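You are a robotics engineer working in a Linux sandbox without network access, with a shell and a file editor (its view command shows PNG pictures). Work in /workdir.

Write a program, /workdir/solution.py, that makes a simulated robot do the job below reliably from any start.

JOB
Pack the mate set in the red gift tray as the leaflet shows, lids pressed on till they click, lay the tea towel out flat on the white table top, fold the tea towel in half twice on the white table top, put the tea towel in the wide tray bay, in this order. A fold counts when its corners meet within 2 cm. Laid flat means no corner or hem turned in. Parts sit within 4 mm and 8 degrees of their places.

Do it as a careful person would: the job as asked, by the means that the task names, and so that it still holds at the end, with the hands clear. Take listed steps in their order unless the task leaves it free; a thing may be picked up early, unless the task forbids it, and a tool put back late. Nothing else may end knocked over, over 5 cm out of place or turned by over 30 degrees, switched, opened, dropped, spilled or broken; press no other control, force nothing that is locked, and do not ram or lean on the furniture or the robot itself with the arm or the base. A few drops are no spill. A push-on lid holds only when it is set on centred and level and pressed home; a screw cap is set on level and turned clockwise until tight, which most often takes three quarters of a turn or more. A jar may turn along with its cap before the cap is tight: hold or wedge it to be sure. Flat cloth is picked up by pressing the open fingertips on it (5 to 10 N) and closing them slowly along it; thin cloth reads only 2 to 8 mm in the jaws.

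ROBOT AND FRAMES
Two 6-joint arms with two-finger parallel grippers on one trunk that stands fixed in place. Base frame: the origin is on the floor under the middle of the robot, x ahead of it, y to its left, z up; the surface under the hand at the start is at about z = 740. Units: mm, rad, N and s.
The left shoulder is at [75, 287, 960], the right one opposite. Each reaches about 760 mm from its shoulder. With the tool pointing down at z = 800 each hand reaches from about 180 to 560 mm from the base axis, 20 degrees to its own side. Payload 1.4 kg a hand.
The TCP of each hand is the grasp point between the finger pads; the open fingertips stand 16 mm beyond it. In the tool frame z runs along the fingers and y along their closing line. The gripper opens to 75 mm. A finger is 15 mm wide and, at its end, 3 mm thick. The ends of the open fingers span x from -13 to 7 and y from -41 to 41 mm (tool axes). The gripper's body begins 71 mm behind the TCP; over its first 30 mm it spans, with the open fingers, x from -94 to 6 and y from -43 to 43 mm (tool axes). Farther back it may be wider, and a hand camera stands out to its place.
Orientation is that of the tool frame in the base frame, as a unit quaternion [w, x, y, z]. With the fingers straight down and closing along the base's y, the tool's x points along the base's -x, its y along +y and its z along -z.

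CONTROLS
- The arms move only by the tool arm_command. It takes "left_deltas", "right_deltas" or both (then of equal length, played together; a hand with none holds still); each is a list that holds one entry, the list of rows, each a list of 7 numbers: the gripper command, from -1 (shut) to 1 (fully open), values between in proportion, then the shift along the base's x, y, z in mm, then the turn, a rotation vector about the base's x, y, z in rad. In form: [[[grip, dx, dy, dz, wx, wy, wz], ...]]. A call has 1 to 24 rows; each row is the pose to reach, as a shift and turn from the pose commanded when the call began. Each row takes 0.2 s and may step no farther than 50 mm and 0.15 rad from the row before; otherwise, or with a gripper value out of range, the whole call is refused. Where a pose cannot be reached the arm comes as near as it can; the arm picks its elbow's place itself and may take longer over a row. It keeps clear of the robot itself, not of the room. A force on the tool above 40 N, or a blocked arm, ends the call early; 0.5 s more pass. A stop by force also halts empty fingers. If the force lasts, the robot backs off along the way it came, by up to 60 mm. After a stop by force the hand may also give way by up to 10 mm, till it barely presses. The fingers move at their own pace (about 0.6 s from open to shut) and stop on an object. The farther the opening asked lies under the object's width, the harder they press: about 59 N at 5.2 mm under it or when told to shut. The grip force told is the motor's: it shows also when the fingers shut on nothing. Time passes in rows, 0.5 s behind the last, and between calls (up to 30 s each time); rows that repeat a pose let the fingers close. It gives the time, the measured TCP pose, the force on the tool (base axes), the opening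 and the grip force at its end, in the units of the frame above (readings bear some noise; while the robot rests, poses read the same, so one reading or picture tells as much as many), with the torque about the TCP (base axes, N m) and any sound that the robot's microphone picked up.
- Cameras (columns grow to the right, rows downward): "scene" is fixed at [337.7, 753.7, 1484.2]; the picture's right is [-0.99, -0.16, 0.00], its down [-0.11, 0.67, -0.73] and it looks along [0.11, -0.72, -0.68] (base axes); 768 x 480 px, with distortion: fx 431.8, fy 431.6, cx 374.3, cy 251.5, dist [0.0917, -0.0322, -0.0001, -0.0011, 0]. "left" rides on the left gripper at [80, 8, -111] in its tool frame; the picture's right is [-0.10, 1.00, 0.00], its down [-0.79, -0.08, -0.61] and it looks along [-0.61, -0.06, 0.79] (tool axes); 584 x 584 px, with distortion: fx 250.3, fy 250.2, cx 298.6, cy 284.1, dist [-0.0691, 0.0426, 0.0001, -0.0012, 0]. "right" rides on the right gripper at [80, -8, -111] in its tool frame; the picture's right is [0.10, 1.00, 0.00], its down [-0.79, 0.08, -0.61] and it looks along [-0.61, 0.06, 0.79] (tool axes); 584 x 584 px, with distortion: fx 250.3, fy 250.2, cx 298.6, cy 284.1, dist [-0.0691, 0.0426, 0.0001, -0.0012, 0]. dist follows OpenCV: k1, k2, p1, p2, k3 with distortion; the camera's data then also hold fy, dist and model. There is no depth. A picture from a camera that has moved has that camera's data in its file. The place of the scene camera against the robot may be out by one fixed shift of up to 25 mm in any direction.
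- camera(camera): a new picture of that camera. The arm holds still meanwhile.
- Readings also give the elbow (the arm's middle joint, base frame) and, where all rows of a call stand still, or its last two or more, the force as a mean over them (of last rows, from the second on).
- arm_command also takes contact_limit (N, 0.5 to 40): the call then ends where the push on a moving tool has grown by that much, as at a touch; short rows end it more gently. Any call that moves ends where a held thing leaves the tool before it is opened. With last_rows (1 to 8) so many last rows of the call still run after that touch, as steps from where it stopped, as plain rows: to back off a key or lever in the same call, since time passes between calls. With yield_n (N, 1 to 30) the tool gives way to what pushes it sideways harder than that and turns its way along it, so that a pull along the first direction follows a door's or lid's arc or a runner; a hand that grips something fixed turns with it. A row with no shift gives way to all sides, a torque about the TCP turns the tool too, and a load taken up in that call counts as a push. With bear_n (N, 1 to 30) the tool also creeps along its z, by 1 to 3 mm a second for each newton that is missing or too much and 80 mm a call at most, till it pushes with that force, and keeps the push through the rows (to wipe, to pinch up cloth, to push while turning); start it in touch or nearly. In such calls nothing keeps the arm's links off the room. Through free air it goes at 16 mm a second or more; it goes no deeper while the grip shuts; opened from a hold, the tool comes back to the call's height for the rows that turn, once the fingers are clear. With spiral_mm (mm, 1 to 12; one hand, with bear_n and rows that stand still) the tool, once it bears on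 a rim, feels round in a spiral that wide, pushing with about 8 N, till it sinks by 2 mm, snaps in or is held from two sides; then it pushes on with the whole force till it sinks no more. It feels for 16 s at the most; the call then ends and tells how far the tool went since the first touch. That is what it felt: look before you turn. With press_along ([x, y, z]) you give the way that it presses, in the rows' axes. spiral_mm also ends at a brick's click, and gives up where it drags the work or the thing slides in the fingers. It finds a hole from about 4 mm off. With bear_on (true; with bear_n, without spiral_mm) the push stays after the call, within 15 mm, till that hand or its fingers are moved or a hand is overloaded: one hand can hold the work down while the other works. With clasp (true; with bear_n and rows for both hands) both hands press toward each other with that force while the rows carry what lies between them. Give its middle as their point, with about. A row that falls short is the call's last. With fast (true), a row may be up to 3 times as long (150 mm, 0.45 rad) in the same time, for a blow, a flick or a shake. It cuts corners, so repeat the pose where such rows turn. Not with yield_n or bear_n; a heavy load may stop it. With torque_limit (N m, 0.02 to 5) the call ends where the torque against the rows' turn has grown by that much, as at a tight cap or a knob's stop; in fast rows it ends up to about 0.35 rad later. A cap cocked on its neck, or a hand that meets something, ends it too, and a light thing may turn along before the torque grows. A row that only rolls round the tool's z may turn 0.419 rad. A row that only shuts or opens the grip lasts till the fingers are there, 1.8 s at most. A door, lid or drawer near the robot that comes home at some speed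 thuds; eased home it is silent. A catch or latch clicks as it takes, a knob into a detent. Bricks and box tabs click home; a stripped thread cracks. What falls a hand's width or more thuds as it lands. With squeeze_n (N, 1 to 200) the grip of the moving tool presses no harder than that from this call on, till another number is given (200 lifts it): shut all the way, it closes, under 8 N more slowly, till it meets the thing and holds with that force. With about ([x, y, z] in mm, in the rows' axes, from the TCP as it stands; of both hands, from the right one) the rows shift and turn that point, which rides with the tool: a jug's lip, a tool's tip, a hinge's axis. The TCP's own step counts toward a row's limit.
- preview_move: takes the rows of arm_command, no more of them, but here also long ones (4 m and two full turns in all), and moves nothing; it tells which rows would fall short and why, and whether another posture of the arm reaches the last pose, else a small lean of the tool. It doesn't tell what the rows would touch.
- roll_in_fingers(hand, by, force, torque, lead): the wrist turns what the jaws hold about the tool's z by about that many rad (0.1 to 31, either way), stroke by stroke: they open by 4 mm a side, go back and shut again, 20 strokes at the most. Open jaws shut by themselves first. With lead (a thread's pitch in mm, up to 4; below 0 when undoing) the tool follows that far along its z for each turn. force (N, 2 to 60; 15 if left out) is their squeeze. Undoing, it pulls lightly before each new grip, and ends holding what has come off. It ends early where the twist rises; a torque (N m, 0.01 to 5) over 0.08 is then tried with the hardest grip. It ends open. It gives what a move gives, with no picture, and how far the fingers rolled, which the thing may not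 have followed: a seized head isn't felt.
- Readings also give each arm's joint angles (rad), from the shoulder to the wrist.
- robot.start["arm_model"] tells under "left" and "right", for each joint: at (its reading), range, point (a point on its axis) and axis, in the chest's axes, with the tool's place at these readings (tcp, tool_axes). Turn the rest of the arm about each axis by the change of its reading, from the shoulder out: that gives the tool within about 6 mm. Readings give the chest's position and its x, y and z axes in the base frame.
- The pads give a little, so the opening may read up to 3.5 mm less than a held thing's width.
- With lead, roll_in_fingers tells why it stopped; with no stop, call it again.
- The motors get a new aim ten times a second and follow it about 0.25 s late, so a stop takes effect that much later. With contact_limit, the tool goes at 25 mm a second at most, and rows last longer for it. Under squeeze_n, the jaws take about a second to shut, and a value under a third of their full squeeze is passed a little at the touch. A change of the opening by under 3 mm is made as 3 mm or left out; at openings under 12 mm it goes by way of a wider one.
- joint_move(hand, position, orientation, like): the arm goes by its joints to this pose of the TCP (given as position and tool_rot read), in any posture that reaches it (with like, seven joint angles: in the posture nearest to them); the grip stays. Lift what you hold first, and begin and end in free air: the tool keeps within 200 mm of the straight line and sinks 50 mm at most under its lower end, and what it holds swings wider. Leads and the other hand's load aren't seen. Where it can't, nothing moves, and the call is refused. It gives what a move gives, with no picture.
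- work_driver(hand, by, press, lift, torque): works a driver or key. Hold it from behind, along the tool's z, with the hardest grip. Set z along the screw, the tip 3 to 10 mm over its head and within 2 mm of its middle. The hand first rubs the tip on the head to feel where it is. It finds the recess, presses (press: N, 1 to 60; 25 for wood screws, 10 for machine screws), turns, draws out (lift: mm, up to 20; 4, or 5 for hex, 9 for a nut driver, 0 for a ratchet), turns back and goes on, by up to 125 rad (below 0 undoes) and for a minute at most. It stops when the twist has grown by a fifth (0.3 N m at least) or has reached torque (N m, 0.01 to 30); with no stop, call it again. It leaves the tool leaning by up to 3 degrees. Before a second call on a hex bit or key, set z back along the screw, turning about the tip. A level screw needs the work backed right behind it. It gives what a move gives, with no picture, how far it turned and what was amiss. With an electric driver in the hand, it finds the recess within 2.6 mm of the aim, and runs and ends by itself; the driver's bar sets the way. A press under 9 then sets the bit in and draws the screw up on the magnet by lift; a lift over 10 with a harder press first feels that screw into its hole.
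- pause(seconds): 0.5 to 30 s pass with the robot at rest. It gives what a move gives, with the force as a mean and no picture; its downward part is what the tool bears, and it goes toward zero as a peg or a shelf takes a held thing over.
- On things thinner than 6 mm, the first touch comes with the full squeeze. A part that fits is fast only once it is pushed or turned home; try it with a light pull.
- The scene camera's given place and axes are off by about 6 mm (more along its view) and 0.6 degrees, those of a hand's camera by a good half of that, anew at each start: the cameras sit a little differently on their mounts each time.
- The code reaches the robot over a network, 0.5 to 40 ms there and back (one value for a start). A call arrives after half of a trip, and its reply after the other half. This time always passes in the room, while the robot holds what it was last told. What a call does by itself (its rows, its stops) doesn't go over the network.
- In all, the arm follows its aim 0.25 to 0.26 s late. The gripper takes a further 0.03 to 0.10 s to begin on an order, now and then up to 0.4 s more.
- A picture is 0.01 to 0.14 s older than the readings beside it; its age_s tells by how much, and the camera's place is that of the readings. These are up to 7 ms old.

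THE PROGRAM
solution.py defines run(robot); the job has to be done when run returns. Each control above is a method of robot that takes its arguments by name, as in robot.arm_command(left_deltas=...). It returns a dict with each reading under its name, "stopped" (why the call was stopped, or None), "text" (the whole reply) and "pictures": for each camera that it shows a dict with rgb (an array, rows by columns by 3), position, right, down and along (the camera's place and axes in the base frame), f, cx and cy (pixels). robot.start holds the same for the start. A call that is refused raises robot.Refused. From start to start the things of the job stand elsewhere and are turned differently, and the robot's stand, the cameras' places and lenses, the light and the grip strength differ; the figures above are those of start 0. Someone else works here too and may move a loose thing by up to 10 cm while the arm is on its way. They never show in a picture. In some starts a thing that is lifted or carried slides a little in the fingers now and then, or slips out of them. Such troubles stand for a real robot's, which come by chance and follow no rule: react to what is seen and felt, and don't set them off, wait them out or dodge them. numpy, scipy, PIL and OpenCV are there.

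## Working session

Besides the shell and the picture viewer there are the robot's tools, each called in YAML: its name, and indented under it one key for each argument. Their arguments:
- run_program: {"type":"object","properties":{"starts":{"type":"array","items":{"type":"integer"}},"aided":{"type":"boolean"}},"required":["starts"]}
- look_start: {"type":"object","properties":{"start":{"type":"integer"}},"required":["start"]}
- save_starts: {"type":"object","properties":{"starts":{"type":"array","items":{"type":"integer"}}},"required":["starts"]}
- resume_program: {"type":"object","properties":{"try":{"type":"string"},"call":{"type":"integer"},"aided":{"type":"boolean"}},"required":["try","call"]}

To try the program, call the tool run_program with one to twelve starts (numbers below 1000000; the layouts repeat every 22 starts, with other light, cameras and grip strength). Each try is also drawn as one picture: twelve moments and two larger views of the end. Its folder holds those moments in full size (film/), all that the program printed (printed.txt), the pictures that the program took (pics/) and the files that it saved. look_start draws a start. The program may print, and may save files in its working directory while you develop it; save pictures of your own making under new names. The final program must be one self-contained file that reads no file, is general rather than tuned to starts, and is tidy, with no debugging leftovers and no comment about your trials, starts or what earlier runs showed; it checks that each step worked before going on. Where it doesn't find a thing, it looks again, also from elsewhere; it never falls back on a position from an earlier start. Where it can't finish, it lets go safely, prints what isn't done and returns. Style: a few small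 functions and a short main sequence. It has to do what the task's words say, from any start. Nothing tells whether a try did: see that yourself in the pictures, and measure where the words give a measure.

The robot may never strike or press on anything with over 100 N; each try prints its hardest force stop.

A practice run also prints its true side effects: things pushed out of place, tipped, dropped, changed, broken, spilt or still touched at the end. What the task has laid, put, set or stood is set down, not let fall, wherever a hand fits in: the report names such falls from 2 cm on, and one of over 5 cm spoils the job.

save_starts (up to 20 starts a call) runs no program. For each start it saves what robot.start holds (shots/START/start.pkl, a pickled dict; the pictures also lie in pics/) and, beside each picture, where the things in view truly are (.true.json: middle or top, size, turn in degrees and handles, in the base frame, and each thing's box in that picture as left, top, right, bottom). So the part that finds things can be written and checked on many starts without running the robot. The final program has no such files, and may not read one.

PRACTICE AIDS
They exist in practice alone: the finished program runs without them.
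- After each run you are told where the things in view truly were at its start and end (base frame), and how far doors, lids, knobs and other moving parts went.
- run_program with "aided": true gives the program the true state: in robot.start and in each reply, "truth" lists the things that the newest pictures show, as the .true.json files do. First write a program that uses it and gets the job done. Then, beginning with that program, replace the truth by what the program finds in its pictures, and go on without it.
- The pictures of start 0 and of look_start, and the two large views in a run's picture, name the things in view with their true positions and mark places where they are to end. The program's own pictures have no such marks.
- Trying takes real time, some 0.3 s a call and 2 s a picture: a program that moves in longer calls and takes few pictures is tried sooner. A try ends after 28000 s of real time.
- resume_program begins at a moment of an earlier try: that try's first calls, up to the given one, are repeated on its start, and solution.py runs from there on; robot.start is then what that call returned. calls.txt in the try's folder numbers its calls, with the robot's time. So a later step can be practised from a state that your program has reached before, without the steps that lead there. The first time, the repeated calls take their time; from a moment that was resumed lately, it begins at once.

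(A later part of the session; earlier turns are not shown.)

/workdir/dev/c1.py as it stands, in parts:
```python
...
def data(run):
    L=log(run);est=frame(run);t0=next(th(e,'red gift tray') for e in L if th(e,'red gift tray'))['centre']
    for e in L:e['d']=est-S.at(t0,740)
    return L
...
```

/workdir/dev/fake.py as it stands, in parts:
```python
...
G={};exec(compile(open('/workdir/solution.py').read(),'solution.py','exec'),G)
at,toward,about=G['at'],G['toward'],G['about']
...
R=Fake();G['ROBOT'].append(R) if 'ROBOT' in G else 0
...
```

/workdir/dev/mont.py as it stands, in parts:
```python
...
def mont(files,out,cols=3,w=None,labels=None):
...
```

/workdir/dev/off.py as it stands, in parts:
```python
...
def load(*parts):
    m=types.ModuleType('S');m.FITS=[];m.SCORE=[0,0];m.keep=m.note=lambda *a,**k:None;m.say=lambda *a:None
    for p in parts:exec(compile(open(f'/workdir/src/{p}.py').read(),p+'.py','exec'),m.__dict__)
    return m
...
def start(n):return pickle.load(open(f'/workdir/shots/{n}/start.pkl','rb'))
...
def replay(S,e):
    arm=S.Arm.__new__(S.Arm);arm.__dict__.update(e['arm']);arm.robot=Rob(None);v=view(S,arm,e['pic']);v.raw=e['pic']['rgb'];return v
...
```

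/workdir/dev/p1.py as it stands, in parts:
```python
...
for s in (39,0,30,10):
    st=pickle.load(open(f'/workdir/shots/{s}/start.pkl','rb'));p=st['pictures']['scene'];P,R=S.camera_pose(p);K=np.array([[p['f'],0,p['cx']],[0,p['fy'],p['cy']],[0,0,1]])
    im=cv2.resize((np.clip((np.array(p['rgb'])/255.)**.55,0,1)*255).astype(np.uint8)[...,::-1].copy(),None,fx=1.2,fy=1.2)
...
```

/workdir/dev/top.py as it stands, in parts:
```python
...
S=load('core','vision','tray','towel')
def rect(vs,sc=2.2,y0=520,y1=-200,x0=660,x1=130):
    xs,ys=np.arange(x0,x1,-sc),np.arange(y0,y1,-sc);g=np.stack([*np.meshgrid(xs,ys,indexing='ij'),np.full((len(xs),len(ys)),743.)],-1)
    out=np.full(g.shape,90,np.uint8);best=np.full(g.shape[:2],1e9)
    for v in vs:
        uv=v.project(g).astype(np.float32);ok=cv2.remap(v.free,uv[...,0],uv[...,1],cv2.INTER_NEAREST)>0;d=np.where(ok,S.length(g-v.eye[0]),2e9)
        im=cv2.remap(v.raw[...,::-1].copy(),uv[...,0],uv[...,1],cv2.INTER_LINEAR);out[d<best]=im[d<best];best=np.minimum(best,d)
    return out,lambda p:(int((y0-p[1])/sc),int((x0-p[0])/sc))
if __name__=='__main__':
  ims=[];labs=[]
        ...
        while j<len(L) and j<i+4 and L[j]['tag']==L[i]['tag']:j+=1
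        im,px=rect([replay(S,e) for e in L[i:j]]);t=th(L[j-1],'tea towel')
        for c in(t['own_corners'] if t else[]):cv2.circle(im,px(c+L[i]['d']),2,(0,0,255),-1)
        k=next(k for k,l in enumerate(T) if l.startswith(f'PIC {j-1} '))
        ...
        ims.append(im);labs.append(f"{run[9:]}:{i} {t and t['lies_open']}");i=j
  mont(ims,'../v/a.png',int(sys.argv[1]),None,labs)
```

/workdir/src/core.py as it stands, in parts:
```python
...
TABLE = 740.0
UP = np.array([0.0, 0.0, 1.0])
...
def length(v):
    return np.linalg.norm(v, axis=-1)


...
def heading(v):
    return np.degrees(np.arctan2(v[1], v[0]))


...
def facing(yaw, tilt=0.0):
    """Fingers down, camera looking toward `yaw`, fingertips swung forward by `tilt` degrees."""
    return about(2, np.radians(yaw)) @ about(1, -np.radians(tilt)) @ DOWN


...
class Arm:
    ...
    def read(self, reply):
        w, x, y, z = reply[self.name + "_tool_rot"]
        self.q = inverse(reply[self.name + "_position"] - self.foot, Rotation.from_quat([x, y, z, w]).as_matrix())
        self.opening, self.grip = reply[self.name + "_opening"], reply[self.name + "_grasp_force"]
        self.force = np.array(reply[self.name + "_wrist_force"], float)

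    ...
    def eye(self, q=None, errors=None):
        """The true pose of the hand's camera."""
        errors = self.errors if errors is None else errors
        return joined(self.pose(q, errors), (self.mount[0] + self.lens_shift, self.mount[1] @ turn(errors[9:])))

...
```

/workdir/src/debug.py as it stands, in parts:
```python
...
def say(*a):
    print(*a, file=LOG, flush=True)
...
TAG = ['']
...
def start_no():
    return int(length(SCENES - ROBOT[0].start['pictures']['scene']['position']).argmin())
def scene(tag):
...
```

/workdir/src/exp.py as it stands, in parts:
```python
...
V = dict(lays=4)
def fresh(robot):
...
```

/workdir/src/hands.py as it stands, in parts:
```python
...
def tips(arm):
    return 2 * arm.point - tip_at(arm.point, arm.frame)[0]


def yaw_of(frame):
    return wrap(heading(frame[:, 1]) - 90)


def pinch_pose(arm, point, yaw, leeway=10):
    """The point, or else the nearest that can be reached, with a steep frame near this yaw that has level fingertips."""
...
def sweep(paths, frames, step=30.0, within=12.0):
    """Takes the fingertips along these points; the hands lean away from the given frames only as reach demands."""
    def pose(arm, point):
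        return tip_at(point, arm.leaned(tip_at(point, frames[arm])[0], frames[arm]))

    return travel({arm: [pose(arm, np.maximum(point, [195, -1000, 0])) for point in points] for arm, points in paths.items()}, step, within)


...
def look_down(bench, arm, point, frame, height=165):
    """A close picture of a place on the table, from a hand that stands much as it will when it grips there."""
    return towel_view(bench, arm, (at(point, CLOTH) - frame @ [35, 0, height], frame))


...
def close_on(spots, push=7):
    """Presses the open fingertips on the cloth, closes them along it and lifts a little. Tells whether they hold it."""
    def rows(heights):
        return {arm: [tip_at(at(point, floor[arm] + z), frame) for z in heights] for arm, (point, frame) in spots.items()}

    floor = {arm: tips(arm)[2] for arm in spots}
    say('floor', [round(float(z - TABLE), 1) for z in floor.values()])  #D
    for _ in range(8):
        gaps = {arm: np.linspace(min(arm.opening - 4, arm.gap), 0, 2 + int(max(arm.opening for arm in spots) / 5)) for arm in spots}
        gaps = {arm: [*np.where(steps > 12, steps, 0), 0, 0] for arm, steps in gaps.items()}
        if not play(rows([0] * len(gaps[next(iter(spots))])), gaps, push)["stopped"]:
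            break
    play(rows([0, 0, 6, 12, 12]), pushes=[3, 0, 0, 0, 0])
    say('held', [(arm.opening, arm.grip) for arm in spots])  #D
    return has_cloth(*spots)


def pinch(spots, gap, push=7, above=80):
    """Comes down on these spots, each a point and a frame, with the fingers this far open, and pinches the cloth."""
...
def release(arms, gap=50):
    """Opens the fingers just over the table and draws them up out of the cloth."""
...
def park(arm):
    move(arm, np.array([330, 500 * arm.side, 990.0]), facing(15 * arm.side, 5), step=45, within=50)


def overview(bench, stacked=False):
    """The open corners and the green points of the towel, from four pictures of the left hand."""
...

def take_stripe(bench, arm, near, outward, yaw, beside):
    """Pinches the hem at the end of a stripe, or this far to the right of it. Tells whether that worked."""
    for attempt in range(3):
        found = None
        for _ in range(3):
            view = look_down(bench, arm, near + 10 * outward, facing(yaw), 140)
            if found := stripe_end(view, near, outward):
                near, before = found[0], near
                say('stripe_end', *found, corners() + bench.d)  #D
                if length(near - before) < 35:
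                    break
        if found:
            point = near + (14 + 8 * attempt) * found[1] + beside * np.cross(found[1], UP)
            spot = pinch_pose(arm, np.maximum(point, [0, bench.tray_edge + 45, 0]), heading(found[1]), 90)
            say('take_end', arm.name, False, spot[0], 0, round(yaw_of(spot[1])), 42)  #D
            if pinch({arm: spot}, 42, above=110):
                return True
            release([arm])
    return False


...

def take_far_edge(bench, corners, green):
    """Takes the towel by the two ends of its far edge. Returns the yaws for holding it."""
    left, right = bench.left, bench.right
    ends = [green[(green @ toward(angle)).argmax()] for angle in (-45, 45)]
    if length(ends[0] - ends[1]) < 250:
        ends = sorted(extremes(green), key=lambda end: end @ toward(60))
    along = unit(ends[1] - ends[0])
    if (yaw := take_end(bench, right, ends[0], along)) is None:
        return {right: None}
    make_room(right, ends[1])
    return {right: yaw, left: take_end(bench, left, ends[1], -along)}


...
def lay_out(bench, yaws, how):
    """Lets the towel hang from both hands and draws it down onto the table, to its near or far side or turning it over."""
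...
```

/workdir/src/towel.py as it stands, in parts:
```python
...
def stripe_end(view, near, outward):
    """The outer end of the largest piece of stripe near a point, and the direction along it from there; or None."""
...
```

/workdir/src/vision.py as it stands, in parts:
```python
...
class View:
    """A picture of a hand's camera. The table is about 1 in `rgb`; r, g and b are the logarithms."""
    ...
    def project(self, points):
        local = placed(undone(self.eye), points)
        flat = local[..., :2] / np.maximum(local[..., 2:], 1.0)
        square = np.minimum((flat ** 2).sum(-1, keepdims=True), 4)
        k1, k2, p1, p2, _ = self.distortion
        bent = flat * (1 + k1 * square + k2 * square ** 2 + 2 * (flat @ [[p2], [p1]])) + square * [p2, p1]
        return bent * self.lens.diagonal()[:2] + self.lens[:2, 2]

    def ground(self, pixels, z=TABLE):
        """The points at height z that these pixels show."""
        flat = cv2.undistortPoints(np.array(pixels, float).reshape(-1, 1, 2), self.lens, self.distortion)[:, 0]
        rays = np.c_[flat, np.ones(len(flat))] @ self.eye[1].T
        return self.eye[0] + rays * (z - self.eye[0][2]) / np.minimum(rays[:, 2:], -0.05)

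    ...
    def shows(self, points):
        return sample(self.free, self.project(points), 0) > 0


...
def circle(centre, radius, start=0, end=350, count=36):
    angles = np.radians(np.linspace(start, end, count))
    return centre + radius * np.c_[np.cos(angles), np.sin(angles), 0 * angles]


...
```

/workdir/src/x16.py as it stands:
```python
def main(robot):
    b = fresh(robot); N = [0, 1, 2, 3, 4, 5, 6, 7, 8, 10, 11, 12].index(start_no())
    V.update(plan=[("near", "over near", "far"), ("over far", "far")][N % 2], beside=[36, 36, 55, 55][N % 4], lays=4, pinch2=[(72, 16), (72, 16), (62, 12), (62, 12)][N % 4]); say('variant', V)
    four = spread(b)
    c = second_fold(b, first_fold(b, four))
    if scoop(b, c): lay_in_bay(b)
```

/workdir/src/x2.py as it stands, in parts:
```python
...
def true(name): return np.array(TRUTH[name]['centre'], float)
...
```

View /workdir/v/a.png

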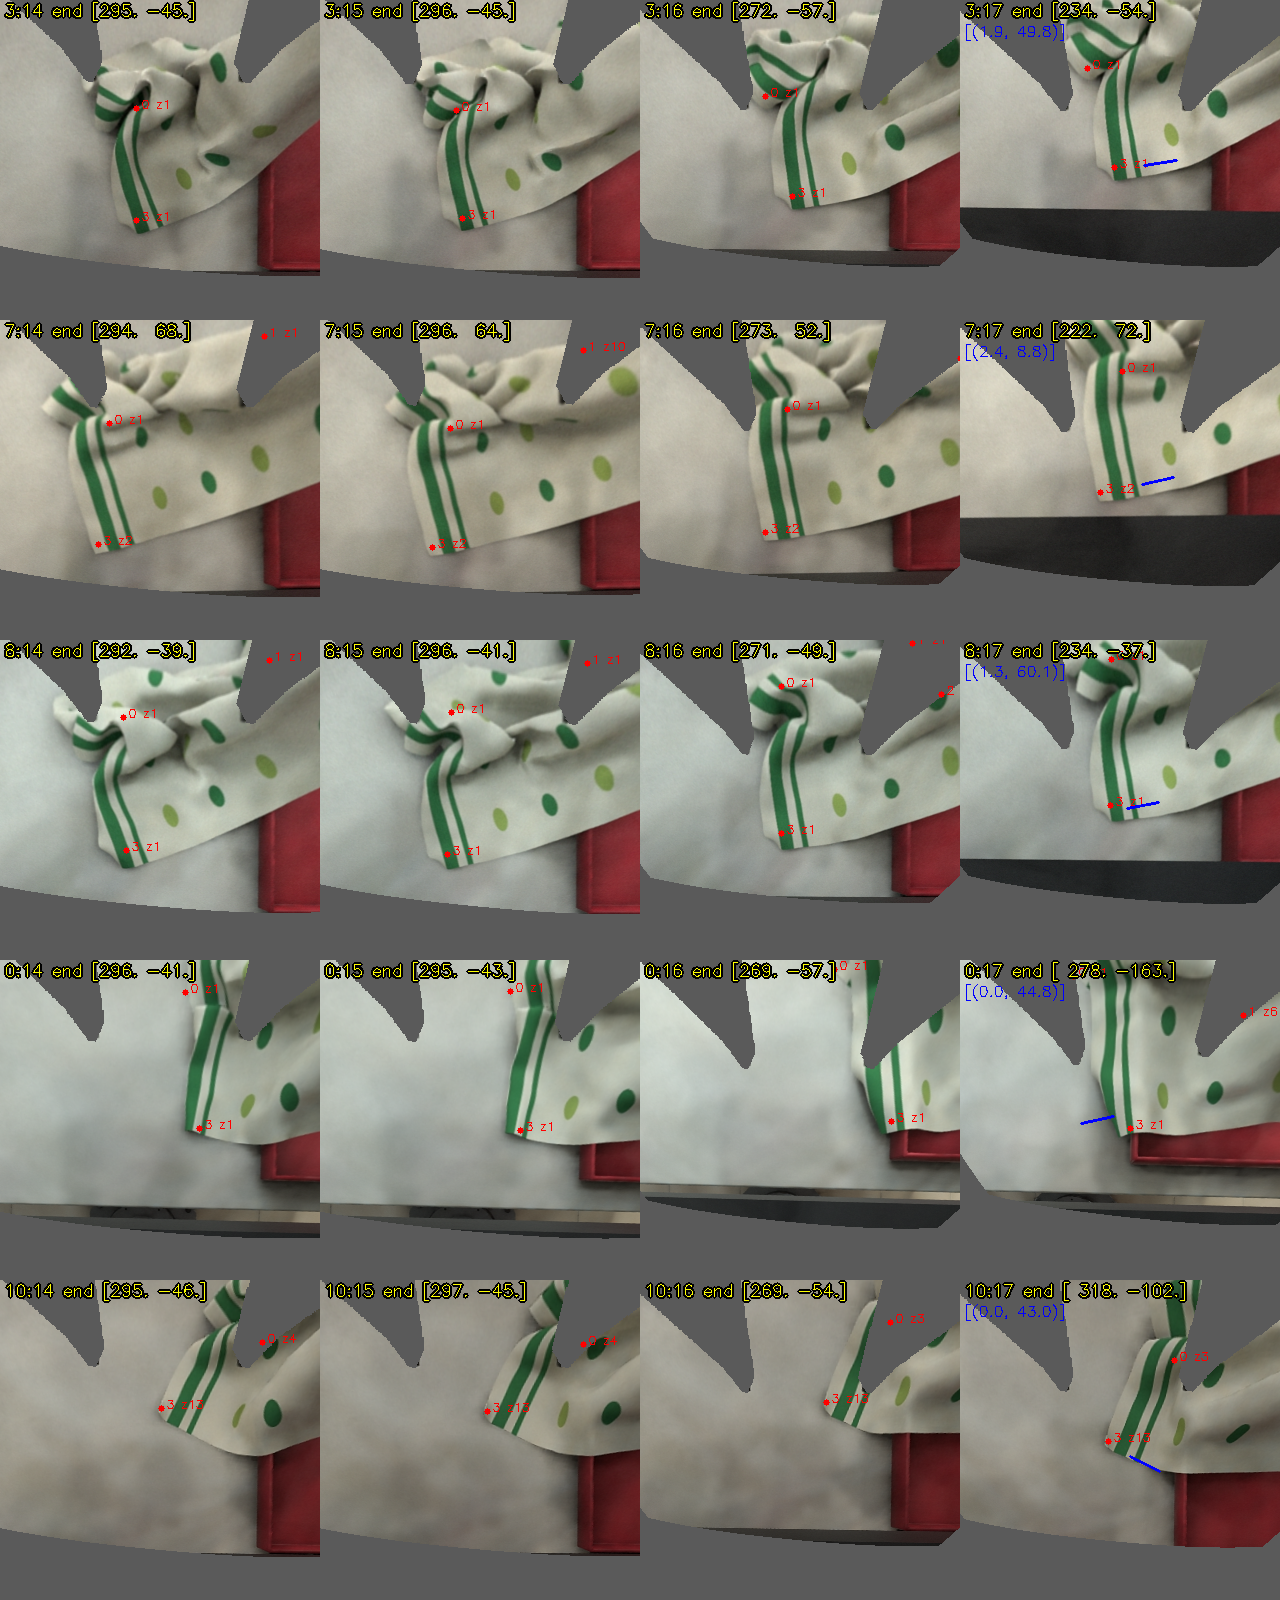

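```bash
cd /workdir/dev; cat ../src/x14.py; cat > cz.py <<'E'
"""cz.py cols corner run:pic ... : zoom on one true corner (first picture from pic on that shows it well)"""
from top import *
def zoom(L,I,k,W=60,sc=0.6):
    best=None
    for i in I:
        e=L[i];t=th(e,'tea towel')
        if e['cam']=='scene' or not t:continue
        v=replay(S,e);p=np.array(t['own_corners'])[k]+e['d'];P=S.circle(p,30,count=8)
        s=S.length(p-v.eye[0])+400*(1-v.shows(P).mean())
        if best is None or s<best[0]:best=s,v,p,i
    s,v,p,i=best;q=v.ground(v.project(p),743)[0];im,px=rect([v],sc,q[1]+W,q[1]-W,q[0]+W,q[0]-W);cv2.circle(im,px(q),2,(0,0,255),-1)
    return im,f'{i} c{k} z{p[2]-740:.0f}'
if __name__=='__main__':
  ims=[];labs=[]
  for a in sys.argv[3:]:
    run,sel=a.split(':');L=data(run);lo,hi=int(sel.split('-')[0]),int(sel.split('-')[-1])
    for k in sys.argv[2]:
        im,l=zoom(L,range(lo,hi+1),int(k));ims.append(im);labs.append(run[9:]+':'+l)
  mont(ims,'../v/a.png',int(sys.argv[1]),None,labs)
E
python3 cz.py 8 3 031_start2:15-16 031_start2:19-22 031_start4:15-16 031_start4:19-22 031_start6:16-17 031_start6:20-23 031_start11:15-16 031_start11:19-22 031_start8:16-17 031_start8:20-23 031_start8:41-44 031_start3:16-17 031_start3:20-23  031_start5:15-16 031_start1:16-17 031_start12:16-17
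```

```text
def C(b): return corners() + b.d
def peek(b, arm, p, yaw, tilt, dist, tag):
    TAG[0] = 'T ' + tag; f = facing(yaw, tilt); return towel_view(b, arm, (p - f @ [45, 0, dist], f))
def nudge(arm, K, way, lean=30):
    base = pinch_pose(arm, placed(K, [5, 5, 0]), 0)[1]
    f = about(0, -arm.side * np.radians(lean)) @ base; arm.gap = 50
    P = lambda x, y, z: (tip_at(at(placed(K, [x, y, 0]), TABLE + z), f)[0] - f[:, 1] * arm.side * 26, f)
    say('clear', off_base(P(0, 0, 2)), arm.reaches(*P(0, 0, 2)))
    travel({arm: [P(-8, 8, 50), P(-8, 8, 10)]}, 30, 3)
    play({arm: [P(-8, 8, z) for z in (5, 2, 1, 1)]}, pushes=[0, 0, 2, 2]); floor = (tips(arm) + arm.frame[:, 1] * arm.side * 26)[2] - TABLE; say('floor', floor)
    for x, y, z in way:
        play({arm: in_rows({arm: [P(x, y, z + floor)]}, 6)[arm]}, pushes=0); TAG[0] = f'T {x},{y},{z}'; View(arm)
def iron(arm, K, x=38):
    p, f = pinch_pose(arm, placed(K, [x, 15, 0]), 0); arm.gap = 10
    travel({arm: [tip_at(at(p, TABLE + z), f) for z in (50, 15)]}, 30, 3)
    smooth_out([arm]); TAG[0] = 'T ironed'; View(arm); raise_hands([arm])
def main(robot):
    b = restore(robot); L, R = b.left, b.right; b.d = b.tray[0] - at(SAVED['true_tray'], TABLE); TAG[0] = 'T'
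    K = np.array([213., 407, CLOTH]) + b.d, np.array([[0, 1, 0], [-1, 0, 0], [0, 0, 1.]])
    nudge(L, K, [(16, 20, 1), (32, 28, 8), (48, 36, 12), (48, 36, 50)])
    peek(b, L, placed(K, [20, 20, 0]), 0, -15, 70, 'nudged')
    iron(L, K); peek(b, L, placed(K, [20, 20, 0]), 0, -15, 70, 'done'); peek(b, L, placed(K, [20, 20, 0]), -90, 45, 70, 'done')
```

View /workdir/v/a.png

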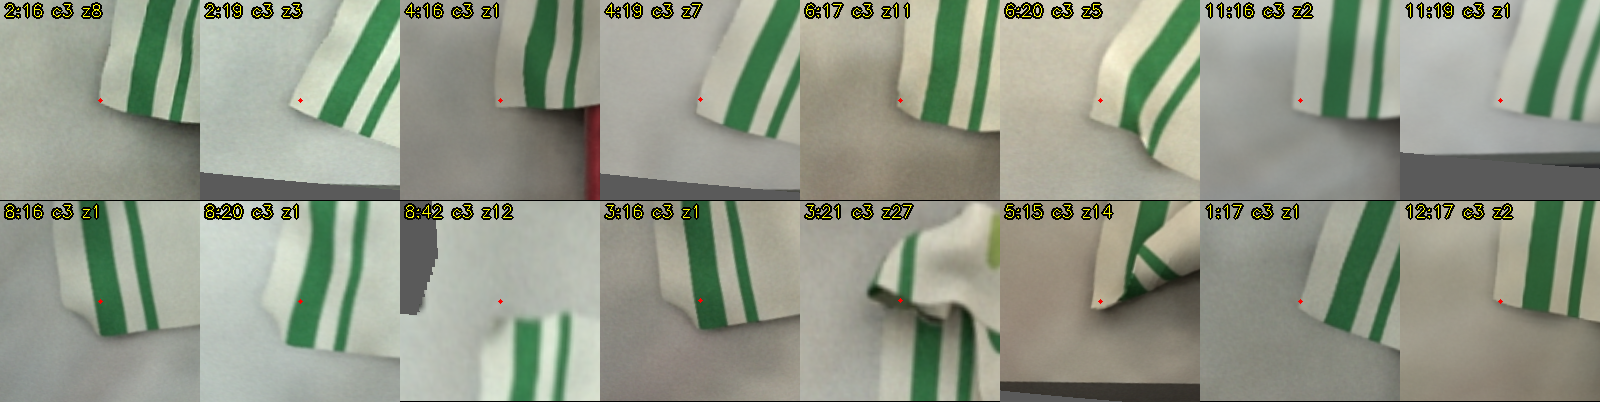

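```bash
cd /workdir/dev; python3 cz.py 6 3 031_start0:8-11 031_start1:8-11 031_start2:8-11 031_start3:8-11 031_start4:8-11 031_start5:8-11 031_start0:14 031_start1:14 031_start2:13 031_start3:14 031_start4:13 031_start5:13 031_start6:8-11 031_start7:8-11 031_start8:8-11 031_start10:8-11 031_start11:8-11 031_start12:8-11 031_start6:14 031_start7:14 031_start8:14 031_start10:14 031_start11:13 031_start12:14
```

```text
(no output)
```

View /workdir/v/a.png

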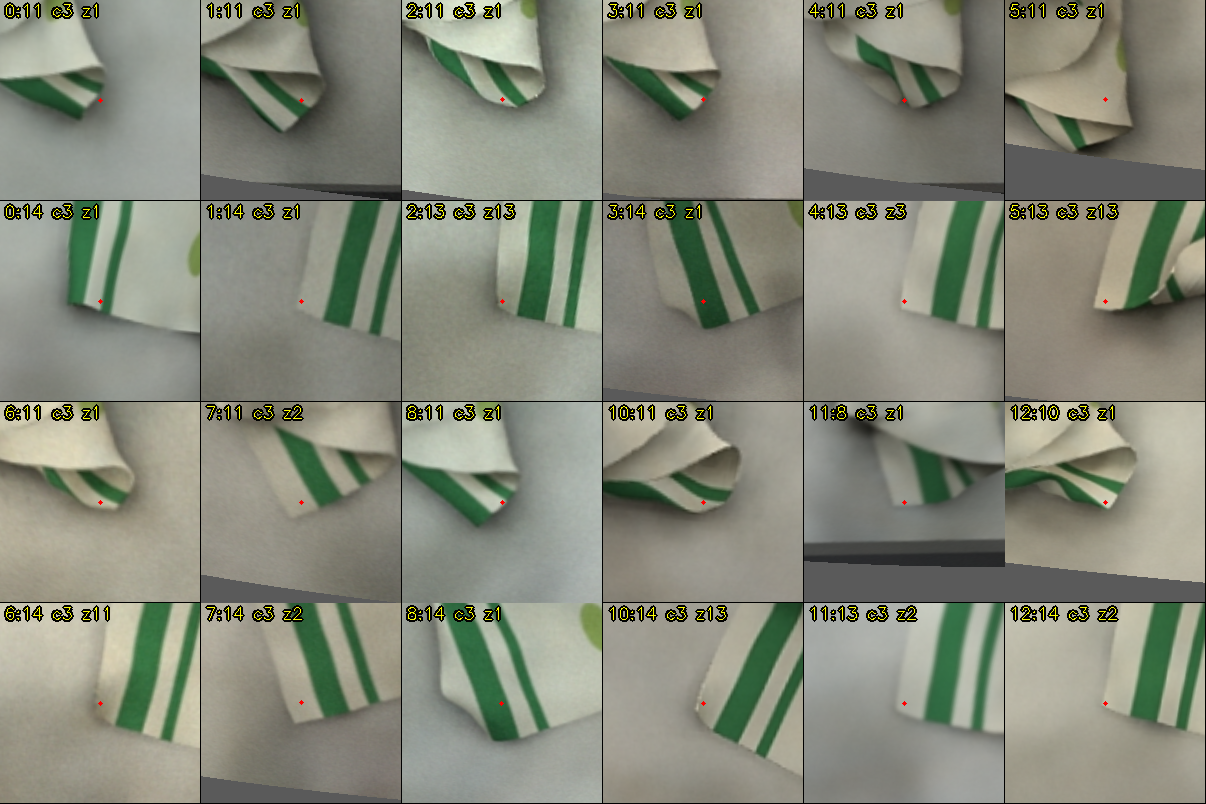

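```bash
cd /workdir/dev; grep -n "open" ../src/hands_v2.py | head; sed -n '/^def open_heap/,/^def /p;/^def take_heap/,/^def /p' ../src/hands_v2.py; ls ../runs/020_start0; grep -h -A14 "V\['open'\]" ../runs/020_start0/*.py 2>/dev/null | head -40; for r in 020 024; do for s in 0 1 2 3 4 5 6 7 8 10 11 12; do echo -n "$r $s: "; grep -E "^variant|^PIC|^take_end|^held" ../runs/${r}_start$s/log.txt | awk '/^PIC/{p=$2} /^take_end left/{print p; exit}' | tr '\n' ' '; done; echo; done
```

```text
40:    """A picture from this pose of the open hand, without the packed half of the tray."""
55:    """Presses the open fingertips on the cloth, closes them along it and lifts a little. Tells whether they hold it."""
67:        gaps = [step for step in range(70, 12, -5) if step < min(arm.opening for arm in spots) - 3] + [0] * 5
71:    say('held', [(arm.opening, arm.grip) for arm in spots])  #D
76:    return all(arm.gap < 9 and 0.7 < arm.opening < 22 and arm.grip > 1.5 for arm in arms)
99:    """The open corners and the green points of the towel, from four pictures of the left hand."""
217:    say('shake', swing, reply['stopped'], [arm.opening for arm in arms])  #D
def take_heap(bench, green):
    """Takes a heap by its near end and by the stripes on its flank. Returns the yaws for holding it."""
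    left, right = bench.left, bench.right
    near, far = sorted(extremes(green), key=lambda end: end[0])
    along = unit(far - near)
    across = np.cross(UP, along)
    for attempt in range(3):
        look_down(bench, right, near + 180 * along - 70 * across, facing(80))
        c = corners() + bench.d
        point, frame = pinch_pose(right, at(c[2], CLOTH) - 26 * along + (14 + 8 * attempt) * across, heading(along) + 90, 30)
        say('take_end', 'right', False, point, 0, round(yaw_of(frame)), 44)
        if pinch({right: (point, frame)}, 44):
            break
        release([right])
    else:
        return {right: None}
    yaws = {right: 0}
    sweep({right: [tips(right) + [0, -20, 25], at(tips(right) + [10, -130, 0], TABLE + 80)]}, {right: facing(60, 10)})
    look_down(bench, left, near + 60 * along, facing(0, -10))
    point, frame = pinch_pose(left, at(corners()[3] + bench.d, CLOTH) + 62 * along + 8 * across, heading(-along) - 90, 90)
    say('take_end', 'left', False, point, 0, round(yaw_of(frame)), 44)
    yaws[left] = float(np.clip(wrap(yaw_of(frame) - heading(-along) + 90), -90, 90)) if pinch({left: (point, frame)}, 44) else None
    return yaws


def make_room(right, target):
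calls.txt
film
film.png
log.pkl
log.txt
pics
printed.txt
solution.py
    if V['open'] == 'B':
        sweep({right: [tips(right) + [0, -20, 25], at(tips(right) + [10, -100, 0], TABLE + 150), [330, near[1] - 330, TABLE + 230], [330, near[1] - 470, TABLE + 170]]}, {right: facing(10, 10)})
        look_down(bench, left, near + [30, -30, 0], facing(0, -10), 230)
        yaws[left] = take_end(bench, left, at(corners()[3] + bench.d, CLOTH), toward(-85))
    elif V['open'] == 'C':
        sweep({right: [tips(right) + [0, -20, 25], at(tips(right) + [10, -130, 0], TABLE + 80)]}, {right: facing(60, 10)})
        look_down(bench, left, near + 60 * along, facing(0, -10))
        point, frame = pinch_pose(left, at(corners()[3] + bench.d, CLOTH) + 62 * along + 8 * across, heading(-along) - 90, 90)
        say('take_end', 'left', False, point, 0, round(yaw_of(frame)), 44)
        yaws[left] = float(np.clip(wrap(yaw_of(frame) - heading(-along) + 90), -90, 90)) if pinch({left: (point, frame)}, 44) else None
    else:
        sweep({right: [tips(right) + [0, -20, 25], at(tips(right) + [-30, -150, 0], TABLE + 80)]}, {right: facing(70, 10)})
        yaws[right] = 60
        look_down(bench, left, far, facing(0, 10))
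        yaws[left] = take_end(bench, left, at(corners()[1] + bench.d, CLOTH), toward(-120))
    return yaws


def make_room(right, target):
--
            yaws, away = take_heap(bench, green), V['open'] == 'E'
        else:
            first, second = ends_to_lift(corners, green, last)
            yaws, away = {right: take_end(bench, right, first, unit(second - first))}, np.cross(second - first, green.mean(0) - first)[2] > 0
            if yaws[right] is not None:
                make_room(right, second)
                yaws[left] = take_end(bench, left, second, unit(first - second))
        if None in yaws.values():
            release([right])
        else:
            lay_out(bench, yaws, away)
            last = NEAR_EDGE + TOWEL[1] * away
    raise Trouble("the towel does not lie flat")


--
    b = fresh(robot); N = [0, 1, 2, 3, 4, 5, 6, 7, 8, 10, 11, 12].index(start_no()); V['open'] = 'BCE'[N % 3]; say('variant', V)
    four = spread(b); scene('flat')
    first_fold(b, four)
    p = second(b, *[(52, 16), (72, 16), (52, 28), (72, 28)][N // 3], 35)
020 0: 14 020 1: 13 020 2: 14 020 3: 14 020 4: 13 020 5: 14 020 6: 18 020 7: 13 020 8: 14 020 10: 14 020 11: 13 020 12: 18 
024 0: 13 024 1: 13 024 2: 13 024 3: 13 024 4: 13 024 5: 13 024 6: 14 024 7: 13 024 8: 13 024 10: 13 024 11: 13 024 12: 14 
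```

```bash
cd /workdir/dev; cat > ears.py <<'E'
"""ears.py run : zoom on corner 3 just before the left hand's first pinch and in the next overview"""
from cz import *
ims=[];labs=[]
for run in sys.argv[2:]:
    L=data(run);T=open(f'/workdir/runs/{run}/log.txt').read().split('\n');k=next((k for k,l in enumerate(T) if l.startswith('take_end left')),None)
    if k is None:continue
    i=max(int(l.split()[1]) for l in T[:k] if l.startswith('PIC'));j=next((j for j in range(i,len(L)) if 'overview' in L[j]['tag']),None)
    for I in([i],range(j,j+4)) if j else([i],):
        im,l=zoom(L,I,3,55,0.7);ims.append(im);labs.append(run[:3]+run[9:]+':'+l+f" {th(L[I[-1]],'tea towel')['lies_open']}")
mont(ims,'../v/a.png',int(sys.argv[1]),None,labs)
E
python3 ears.py 8 020_start{0,3,6,10} 020_start{1,4,7,11} 024_start{0,1,2,3,4,5,6,7,8,10,11,12}
```

```text
(no output)
```

View /workdir/v/a.png

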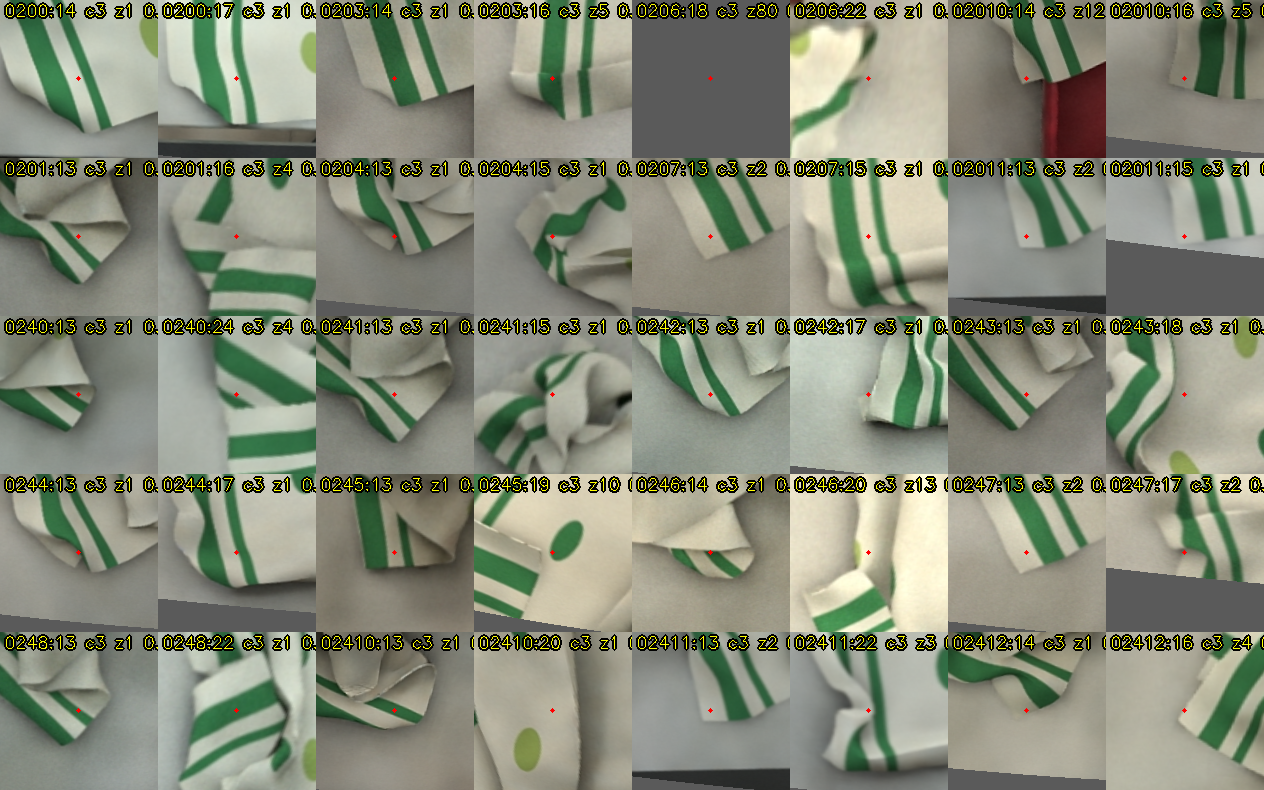

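save_starts:
  starts: [40,41,42,43,44,45,46,47,48,49,50,51,52,53,54,55,56,57,58,59]

```text
shots/40: start.pkl, pics/000_scene.true.json, pics/000_right.true.json, pics/000_left.true.json
shots/41: start.pkl, pics/000_scene.true.json, pics/000_right.true.json, pics/000_left.true.json
shots/42: start.pkl, pics/000_scene.true.json, pics/000_right.true.json, pics/000_left.true.json
shots/43: start.pkl, pics/000_scene.true.json, pics/000_right.true.json, pics/000_left.true.json
shots/44: start.pkl, pics/000_scene.true.json, pics/000_right.true.json, pics/000_left.true.json
shots/45: start.pkl, pics/000_scene.true.json, pics/000_right.true.json, pics/000_left.true.json
shots/46: start.pkl, pics/000_scene.true.json, pics/000_right.true.json, pics/000_left.true.json
shots/47: start.pkl, pics/000_scene.true.json, pics/000_right.true.json, pics/000_left.true.json
shots/48: start.pkl, pics/000_scene.true.json, pics/000_right.true.json, pics/000_left.true.json
shots/49: start.pkl, pics/000_scene.true.json, pics/000_right.true.json, pics/000_left.true.json
shots/50: start.pkl, pics/000_scene.true.json, pics/000_right.true.json, pics/000_left.true.json
shots/51: start.pkl, pics/000_scene.true.json, pics/000_right.true.json, pics/000_left.true.json
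shots/52: start.pkl, pics/000_scene.true.json, pics/000_right.true.json, pics/000_left.true.json
shots/53: start.pkl, pics/000_scene.true.json, pics/000_right.true.json, pics/000_left.true.json
shots/54: start.pkl, pics/000_scene.true.json, pics/000_right.true.json, pics/000_left.true.json
shots/55: start.pkl, pics/000_scene.true.json, pics/000_right.true.json, pics/000_left.true.json
shots/56: start.pkl, pics/000_scene.true.json, pics/000_right.true.json, pics/000_left.true.json
shots/57: start.pkl, pics/000_scene.true.json, pics/000_right.true.json, pics/000_left.true.json
shots/58: start.pkl, pics/000_scene.true.json, pics/000_right.true.json, pics/000_left.true.json
shots/59: start.pkl, pics/000_scene.true.json, pics/000_right.true.json, pics/000_left.true.json
```

save_starts:
  starts: [60,61,62,63,64,65,66,67,68,69,70,71,72,73,74,75,76,77,78,79]

```text
shots/60: start.pkl, pics/000_scene.true.json, pics/000_right.true.json, pics/000_left.true.json
shots/61: start.pkl, pics/000_scene.true.json, pics/000_right.true.json, pics/000_left.true.json
shots/62: start.pkl, pics/000_scene.true.json, pics/000_right.true.json, pics/000_left.true.json
shots/63: start.pkl, pics/000_scene.true.json, pics/000_right.true.json, pics/000_left.true.json
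shots/64: start.pkl, pics/000_scene.true.json, pics/000_right.true.json, pics/000_left.true.json
shots/65: start.pkl, pics/000_scene.true.json, pics/000_right.true.json, pics/000_left.true.json
shots/66: start.pkl, pics/000_scene.true.json, pics/000_right.true.json, pics/000_left.true.json
shots/67: start.pkl, pics/000_scene.true.json, pics/000_right.true.json, pics/000_left.true.json
shots/68: start.pkl, pics/000_scene.true.json, pics/000_right.true.json, pics/000_left.true.json
shots/69: start.pkl, pics/000_scene.true.json, pics/000_right.true.json, pics/000_left.true.json
shots/70: start.pkl, pics/000_scene.true.json, pics/000_right.true.json, pics/000_left.true.json
shots/71: start.pkl, pics/000_scene.true.json, pics/000_right.true.json, pics/000_left.true.json
shots/72: start.pkl, pics/000_scene.true.json, pics/000_right.true.json, pics/000_left.true.json
shots/73: start.pkl, pics/000_scene.true.json, pics/000_right.true.json, pics/000_left.true.json
shots/74: start.pkl, pics/000_scene.true.json, pics/000_right.true.json, pics/000_left.true.json
shots/75: start.pkl, pics/000_scene.true.json, pics/000_right.true.json, pics/000_left.true.json
shots/76: start.pkl, pics/000_scene.true.json, pics/000_right.true.json, pics/000_left.true.json
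shots/77: start.pkl, pics/000_scene.true.json, pics/000_right.true.json, pics/000_left.true.json
shots/78: start.pkl, pics/000_scene.true.json, pics/000_right.true.json, pics/000_left.true.json
shots/79: start.pkl, pics/000_scene.true.json, pics/000_right.true.json, pics/000_left.true.json
```

```bash
cd /workdir; python3 - <<'E'
import pickle,numpy as np,re
P=[np.round(pickle.load(open(f'shots/{s}/start.pkl','rb'))['pictures']['scene']['position']).astype(int).tolist() for s in range(80)]
t=open('src/debug.py').read();t=re.sub(r'SCENES = np.array\(.*\)\n','SCENES = np.array(%s)\n'%P,t);open('src/debug.py','w').write(t)
from scipy.spatial.distance import pdist;print(pdist(P).min())
E
cat dev/dry.py; cat build.py
```

```text
18.384776310850235
from fake import *
G['V'].update(plan=("over near","far"),beside=36,lays=2,pinch2=(72,16));G['TAG'][0]='T'
c,g=G['overview'](b);print(len(c),R.t);y=G['take_heap'](b,g);print(y.values(),R.t)
for how in('near','over far'):G['lay_out'](b,{b.right:0,b.left:0},how);G['fingers']({b.left:0,b.right:0})
four=G['spread'](b);print([f[0] for f in four],R.t)
old=G['crease']
def crease(bench,tilts,end,yaw,size,drag):
    old(bench,tilts,end,yaw,size,drag)
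    if yaw==110:f=about(2,np.radians(110))@about(0,np.pi);R.towel=at(end,742)-f@[230,172,0],f;R.size=460,172
    else:f=about(2,np.radians(175))@about(0,np.pi);R.towel=at(end,742)-f@[230,86,0],f;R.size=230,172
G['crease']=crease
c=G['second_fold'](b,G['first_fold'](b,four));print(c,R.t);print(G['scoop'](b,c));G['lay_in_bay'](b);print(R.t,R.calls)
import sys
parts=sys.argv[1:]
src=''.join(open(f'src/{p}.py').read() for p in parts)
compile(src,'solution.py','exec')
open('solution.py','w').write(src)
```

```bash
cd /workdir; python3 - <<'E'
import json,numpy as np,glob
for s in (0,22,44,66,3,25,47,8,30,52,5,27,49):
    for f in sorted(glob.glob(f'shots/{s}/pics/*.true.json')):
        T=json.load(open(f));T=T if isinstance(T,list) else T.get('things',T)
        t=[x for x in T if x['name']=='tea towel']
        if t: print(s,np.round(t[0]['own_corners']).astype(int).tolist());break
E
python3 - <<'E'
import re
p='/workdir/src/hands.py';t=open(p).read()
a=t.index('def take_stripe');b=t.index('def take_far_edge')
t=t[:a]+'''def find_stripe_end(bench, arm, near, outward, yaw):
    """The end of a stripe and the direction along it, as seen from straight above; or None."""
    for _ in range(4):
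        view = look_down(bench, arm, near + 45 * toward(yaw), facing(yaw), 120)
        if not (found := stripe_end(view, near, outward)):
            return None
        near = found[0]
        say('stripe_end', *found)  #D
        if length((near - view.eye[0])[:2]) < 40 or near[0] < 260:
            break
    return found


def take_stripe(bench, arm, near, outward, yaw, inset, beside):
    """Pinches the hem at the end of a stripe, or this far to the right of it. Tells whether that worked."""
    for attempt in range(4):
        if found := find_stripe_end(bench, arm, near, outward, yaw):
            near, inward = found
            point = near + (inset + 6 * attempt) * inward + beside * np.cross(inward, UP)
            spot = pinch_pose(arm, np.maximum(point, [0, bench.tray_edge + 40, 0]), heading(inward), 90)
            say('take_end', arm.name, False, spot[0], 0, round(yaw_of(spot[1])), 42)  #D
            if pinch({arm: spot}, 42, above=110):
                return True
            release([arm])
    return False


def take_heap(bench, green):
    """Draws a heap open by the end of its top stripe and takes the hem that this lays bare. Returns the yaws for holding it."""
    left, right, middle = bench.left, bench.right, green.mean(0)
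    if not take_stripe(bench, right, middle + [20, -80, 0], toward(-80), 70, V['inset'], 0):
        return {right: None}
    near, (height, way) = green[green[:, 0].argmin()], V['drag']
    start, taut, frames = tips(right), np.sqrt(435 ** 2 - height ** 2), {right: facing(way + 90, 10)}
    sweep({right: [start + [0, -20, 25], at(start + [0, -70, 0], TABLE + 170)]}, frames)
    for reach, z in ((taut - 20, height), (taut + 70, height), (420, 260)):
        sweep({right: [at(near + reach * toward(way), TABLE + z)]}, frames, 20)
        TAG[0] = 'T drag'; look_down(bench, left, near + [20, 20, 0], facing(0), 200)  #D
    TAG[0] = 'T end'  #D
    return {right: 0, left: 0 if take_stripe(bench, left, near + 60 * toward(way), toward(way - 90), way + 90, 14, V['beside']) else None}


'''+t[b:]
t=t.replace('''    floor = {arm: tips(arm)[2] for arm in spots}
''','''    floor = {arm: tips(arm)[2] for arm in spots}
    if V.get('film'): TAG[0], was = 'T pressed', TAG[0]; [View(arm) for arm in spots]; TAG[0] = was  #D
''')
t=t.replace('''np.where(steps > 12, steps, 0), 0, 0]''','''np.where(steps > 12, steps, 0), 0, 0, 0, 0]''')
open(p,'w').write(t)
open('/workdir/src/x17.py','w').write('''def main(robot):
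    b = fresh(robot); N = start_no() // 22
    V.update(beside=32, inset=2, film=True, drag=[(320, -50), (400, -50), (400, -85)][N]); say('variant', V)
    TAG[0] = 'T overview'; _, green = overview(b); park(b.left); TAG[0] = 'T end'
    yaws = take_heap(b, green)
    if None not in yaws.values(): lay_out(b, yaws, 'near')
    else: release([b.right])
    TAG[0] = 'T overview'; overview(b)
''')
E
python3 build.py core vision tray towel hands fold debug exp x17; cd dev; cat > dry2.py <<'E'
from fake import *
G['V'].update(beside=32, inset=2, film=True, drag=(400,-50));G['TAG'][0]='T'
c,g=G['overview'](b);print(len(c),R.t);y=G['take_heap'](b,g);print(y.values(),R.t)
E
python3 dry2.py
```

```text
0 [[357, 121, 741], [512, 183, 741], [450, 93, 749], [258, 61, 741]]
22 [[357, 121, 741], [512, 183, 741], [450, 93, 749], [258, 61, 741]]
44 [[357, 121, 741], [512, 183, 741], [450, 93, 749], [258, 61, 741]]
66 [[357, 121, 741], [512, 184, 741], [450, 94, 749], [258, 61, 741]]
3 [[335, 73, 741], [496, 90, 741], [413, 27, 782], [222, 47, 741]]
25 [[335, 73, 741], [496, 90, 741], [413, 27, 782], [222, 47, 741]]
47 [[335, 73, 741], [496, 90, 741], [413, 27, 782], [222, 47, 741]]
8 [[368, 85, 741], [513, 118, 741], [435, 43, 762], [239, 62, 741]]
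30 [[368, 85, 741], [513, 118, 741], [435, 43, 762], [239, 62, 741]]
52 [[368, 85, 741], [513, 118, 741], [435, 43, 762], [239, 62, 741]]
5 [[307, 150, 741], [471, 162, 741], [387, 92, 770], [204, 137, 741]]
27 [[307, 150, 741], [471, 162, 741], [387, 92, 770], [204, 137, 741]]
49 [[307, 150, 741], [471, 162, 741], [387, 92, 770], [204, 137, 741]]
4 7.8999999999999995
Traceback (most recent call last):
  File "/workdir/dev/dry2.py", line 3, in <module>
    c,g=G['overview'](b);print(len(c),R.t);y=G['take_heap'](b,g);print(y.values(),R.t)
                                             ~~~~~~~~~~~~~~^^^^^
  File "solution.py", line 875, in take_heap
    if not take_stripe(bench, right, middle + [20, -80, 0], toward(-80), 70, V['inset'], 0):
           ~~~~~~~~~~~^^^^^^^^^^^^^^^^^^^^^^^^^^^^^^^^^^^^^^^^^^^^^^^^^^^^^^^^^^^^^^^^^^^^^
  File "solution.py", line 864, in take_stripe
    spot = pinch_pose(arm, np.maximum(point, [0, bench.tray_edge + 40, 0]), heading(inward), 90)
  File "solution.py", line 686, in pinch_pose
    raise Trouble(f"the {arm.name} hand cannot reach the towel")
Trouble: the right hand cannot reach the towel
```

```bash
cd /workdir/dev; cat > dry2.py <<'E'
from fake import *
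G['V'].update(beside=32, inset=2, film=True, drag=(400,-50));G['TAG'][0]='T'
R.towel=np.array([220.,60,742]),np.eye(3);R.size=260,172
c,g=G['overview'](b);print(len(c),R.t);y=G['take_heap'](b,g);print(y.values(),R.t)
E
python3 dry2.py
```

```text
2 7.8999999999999995
dict_values([0, 0]) 50.19999999999999
```

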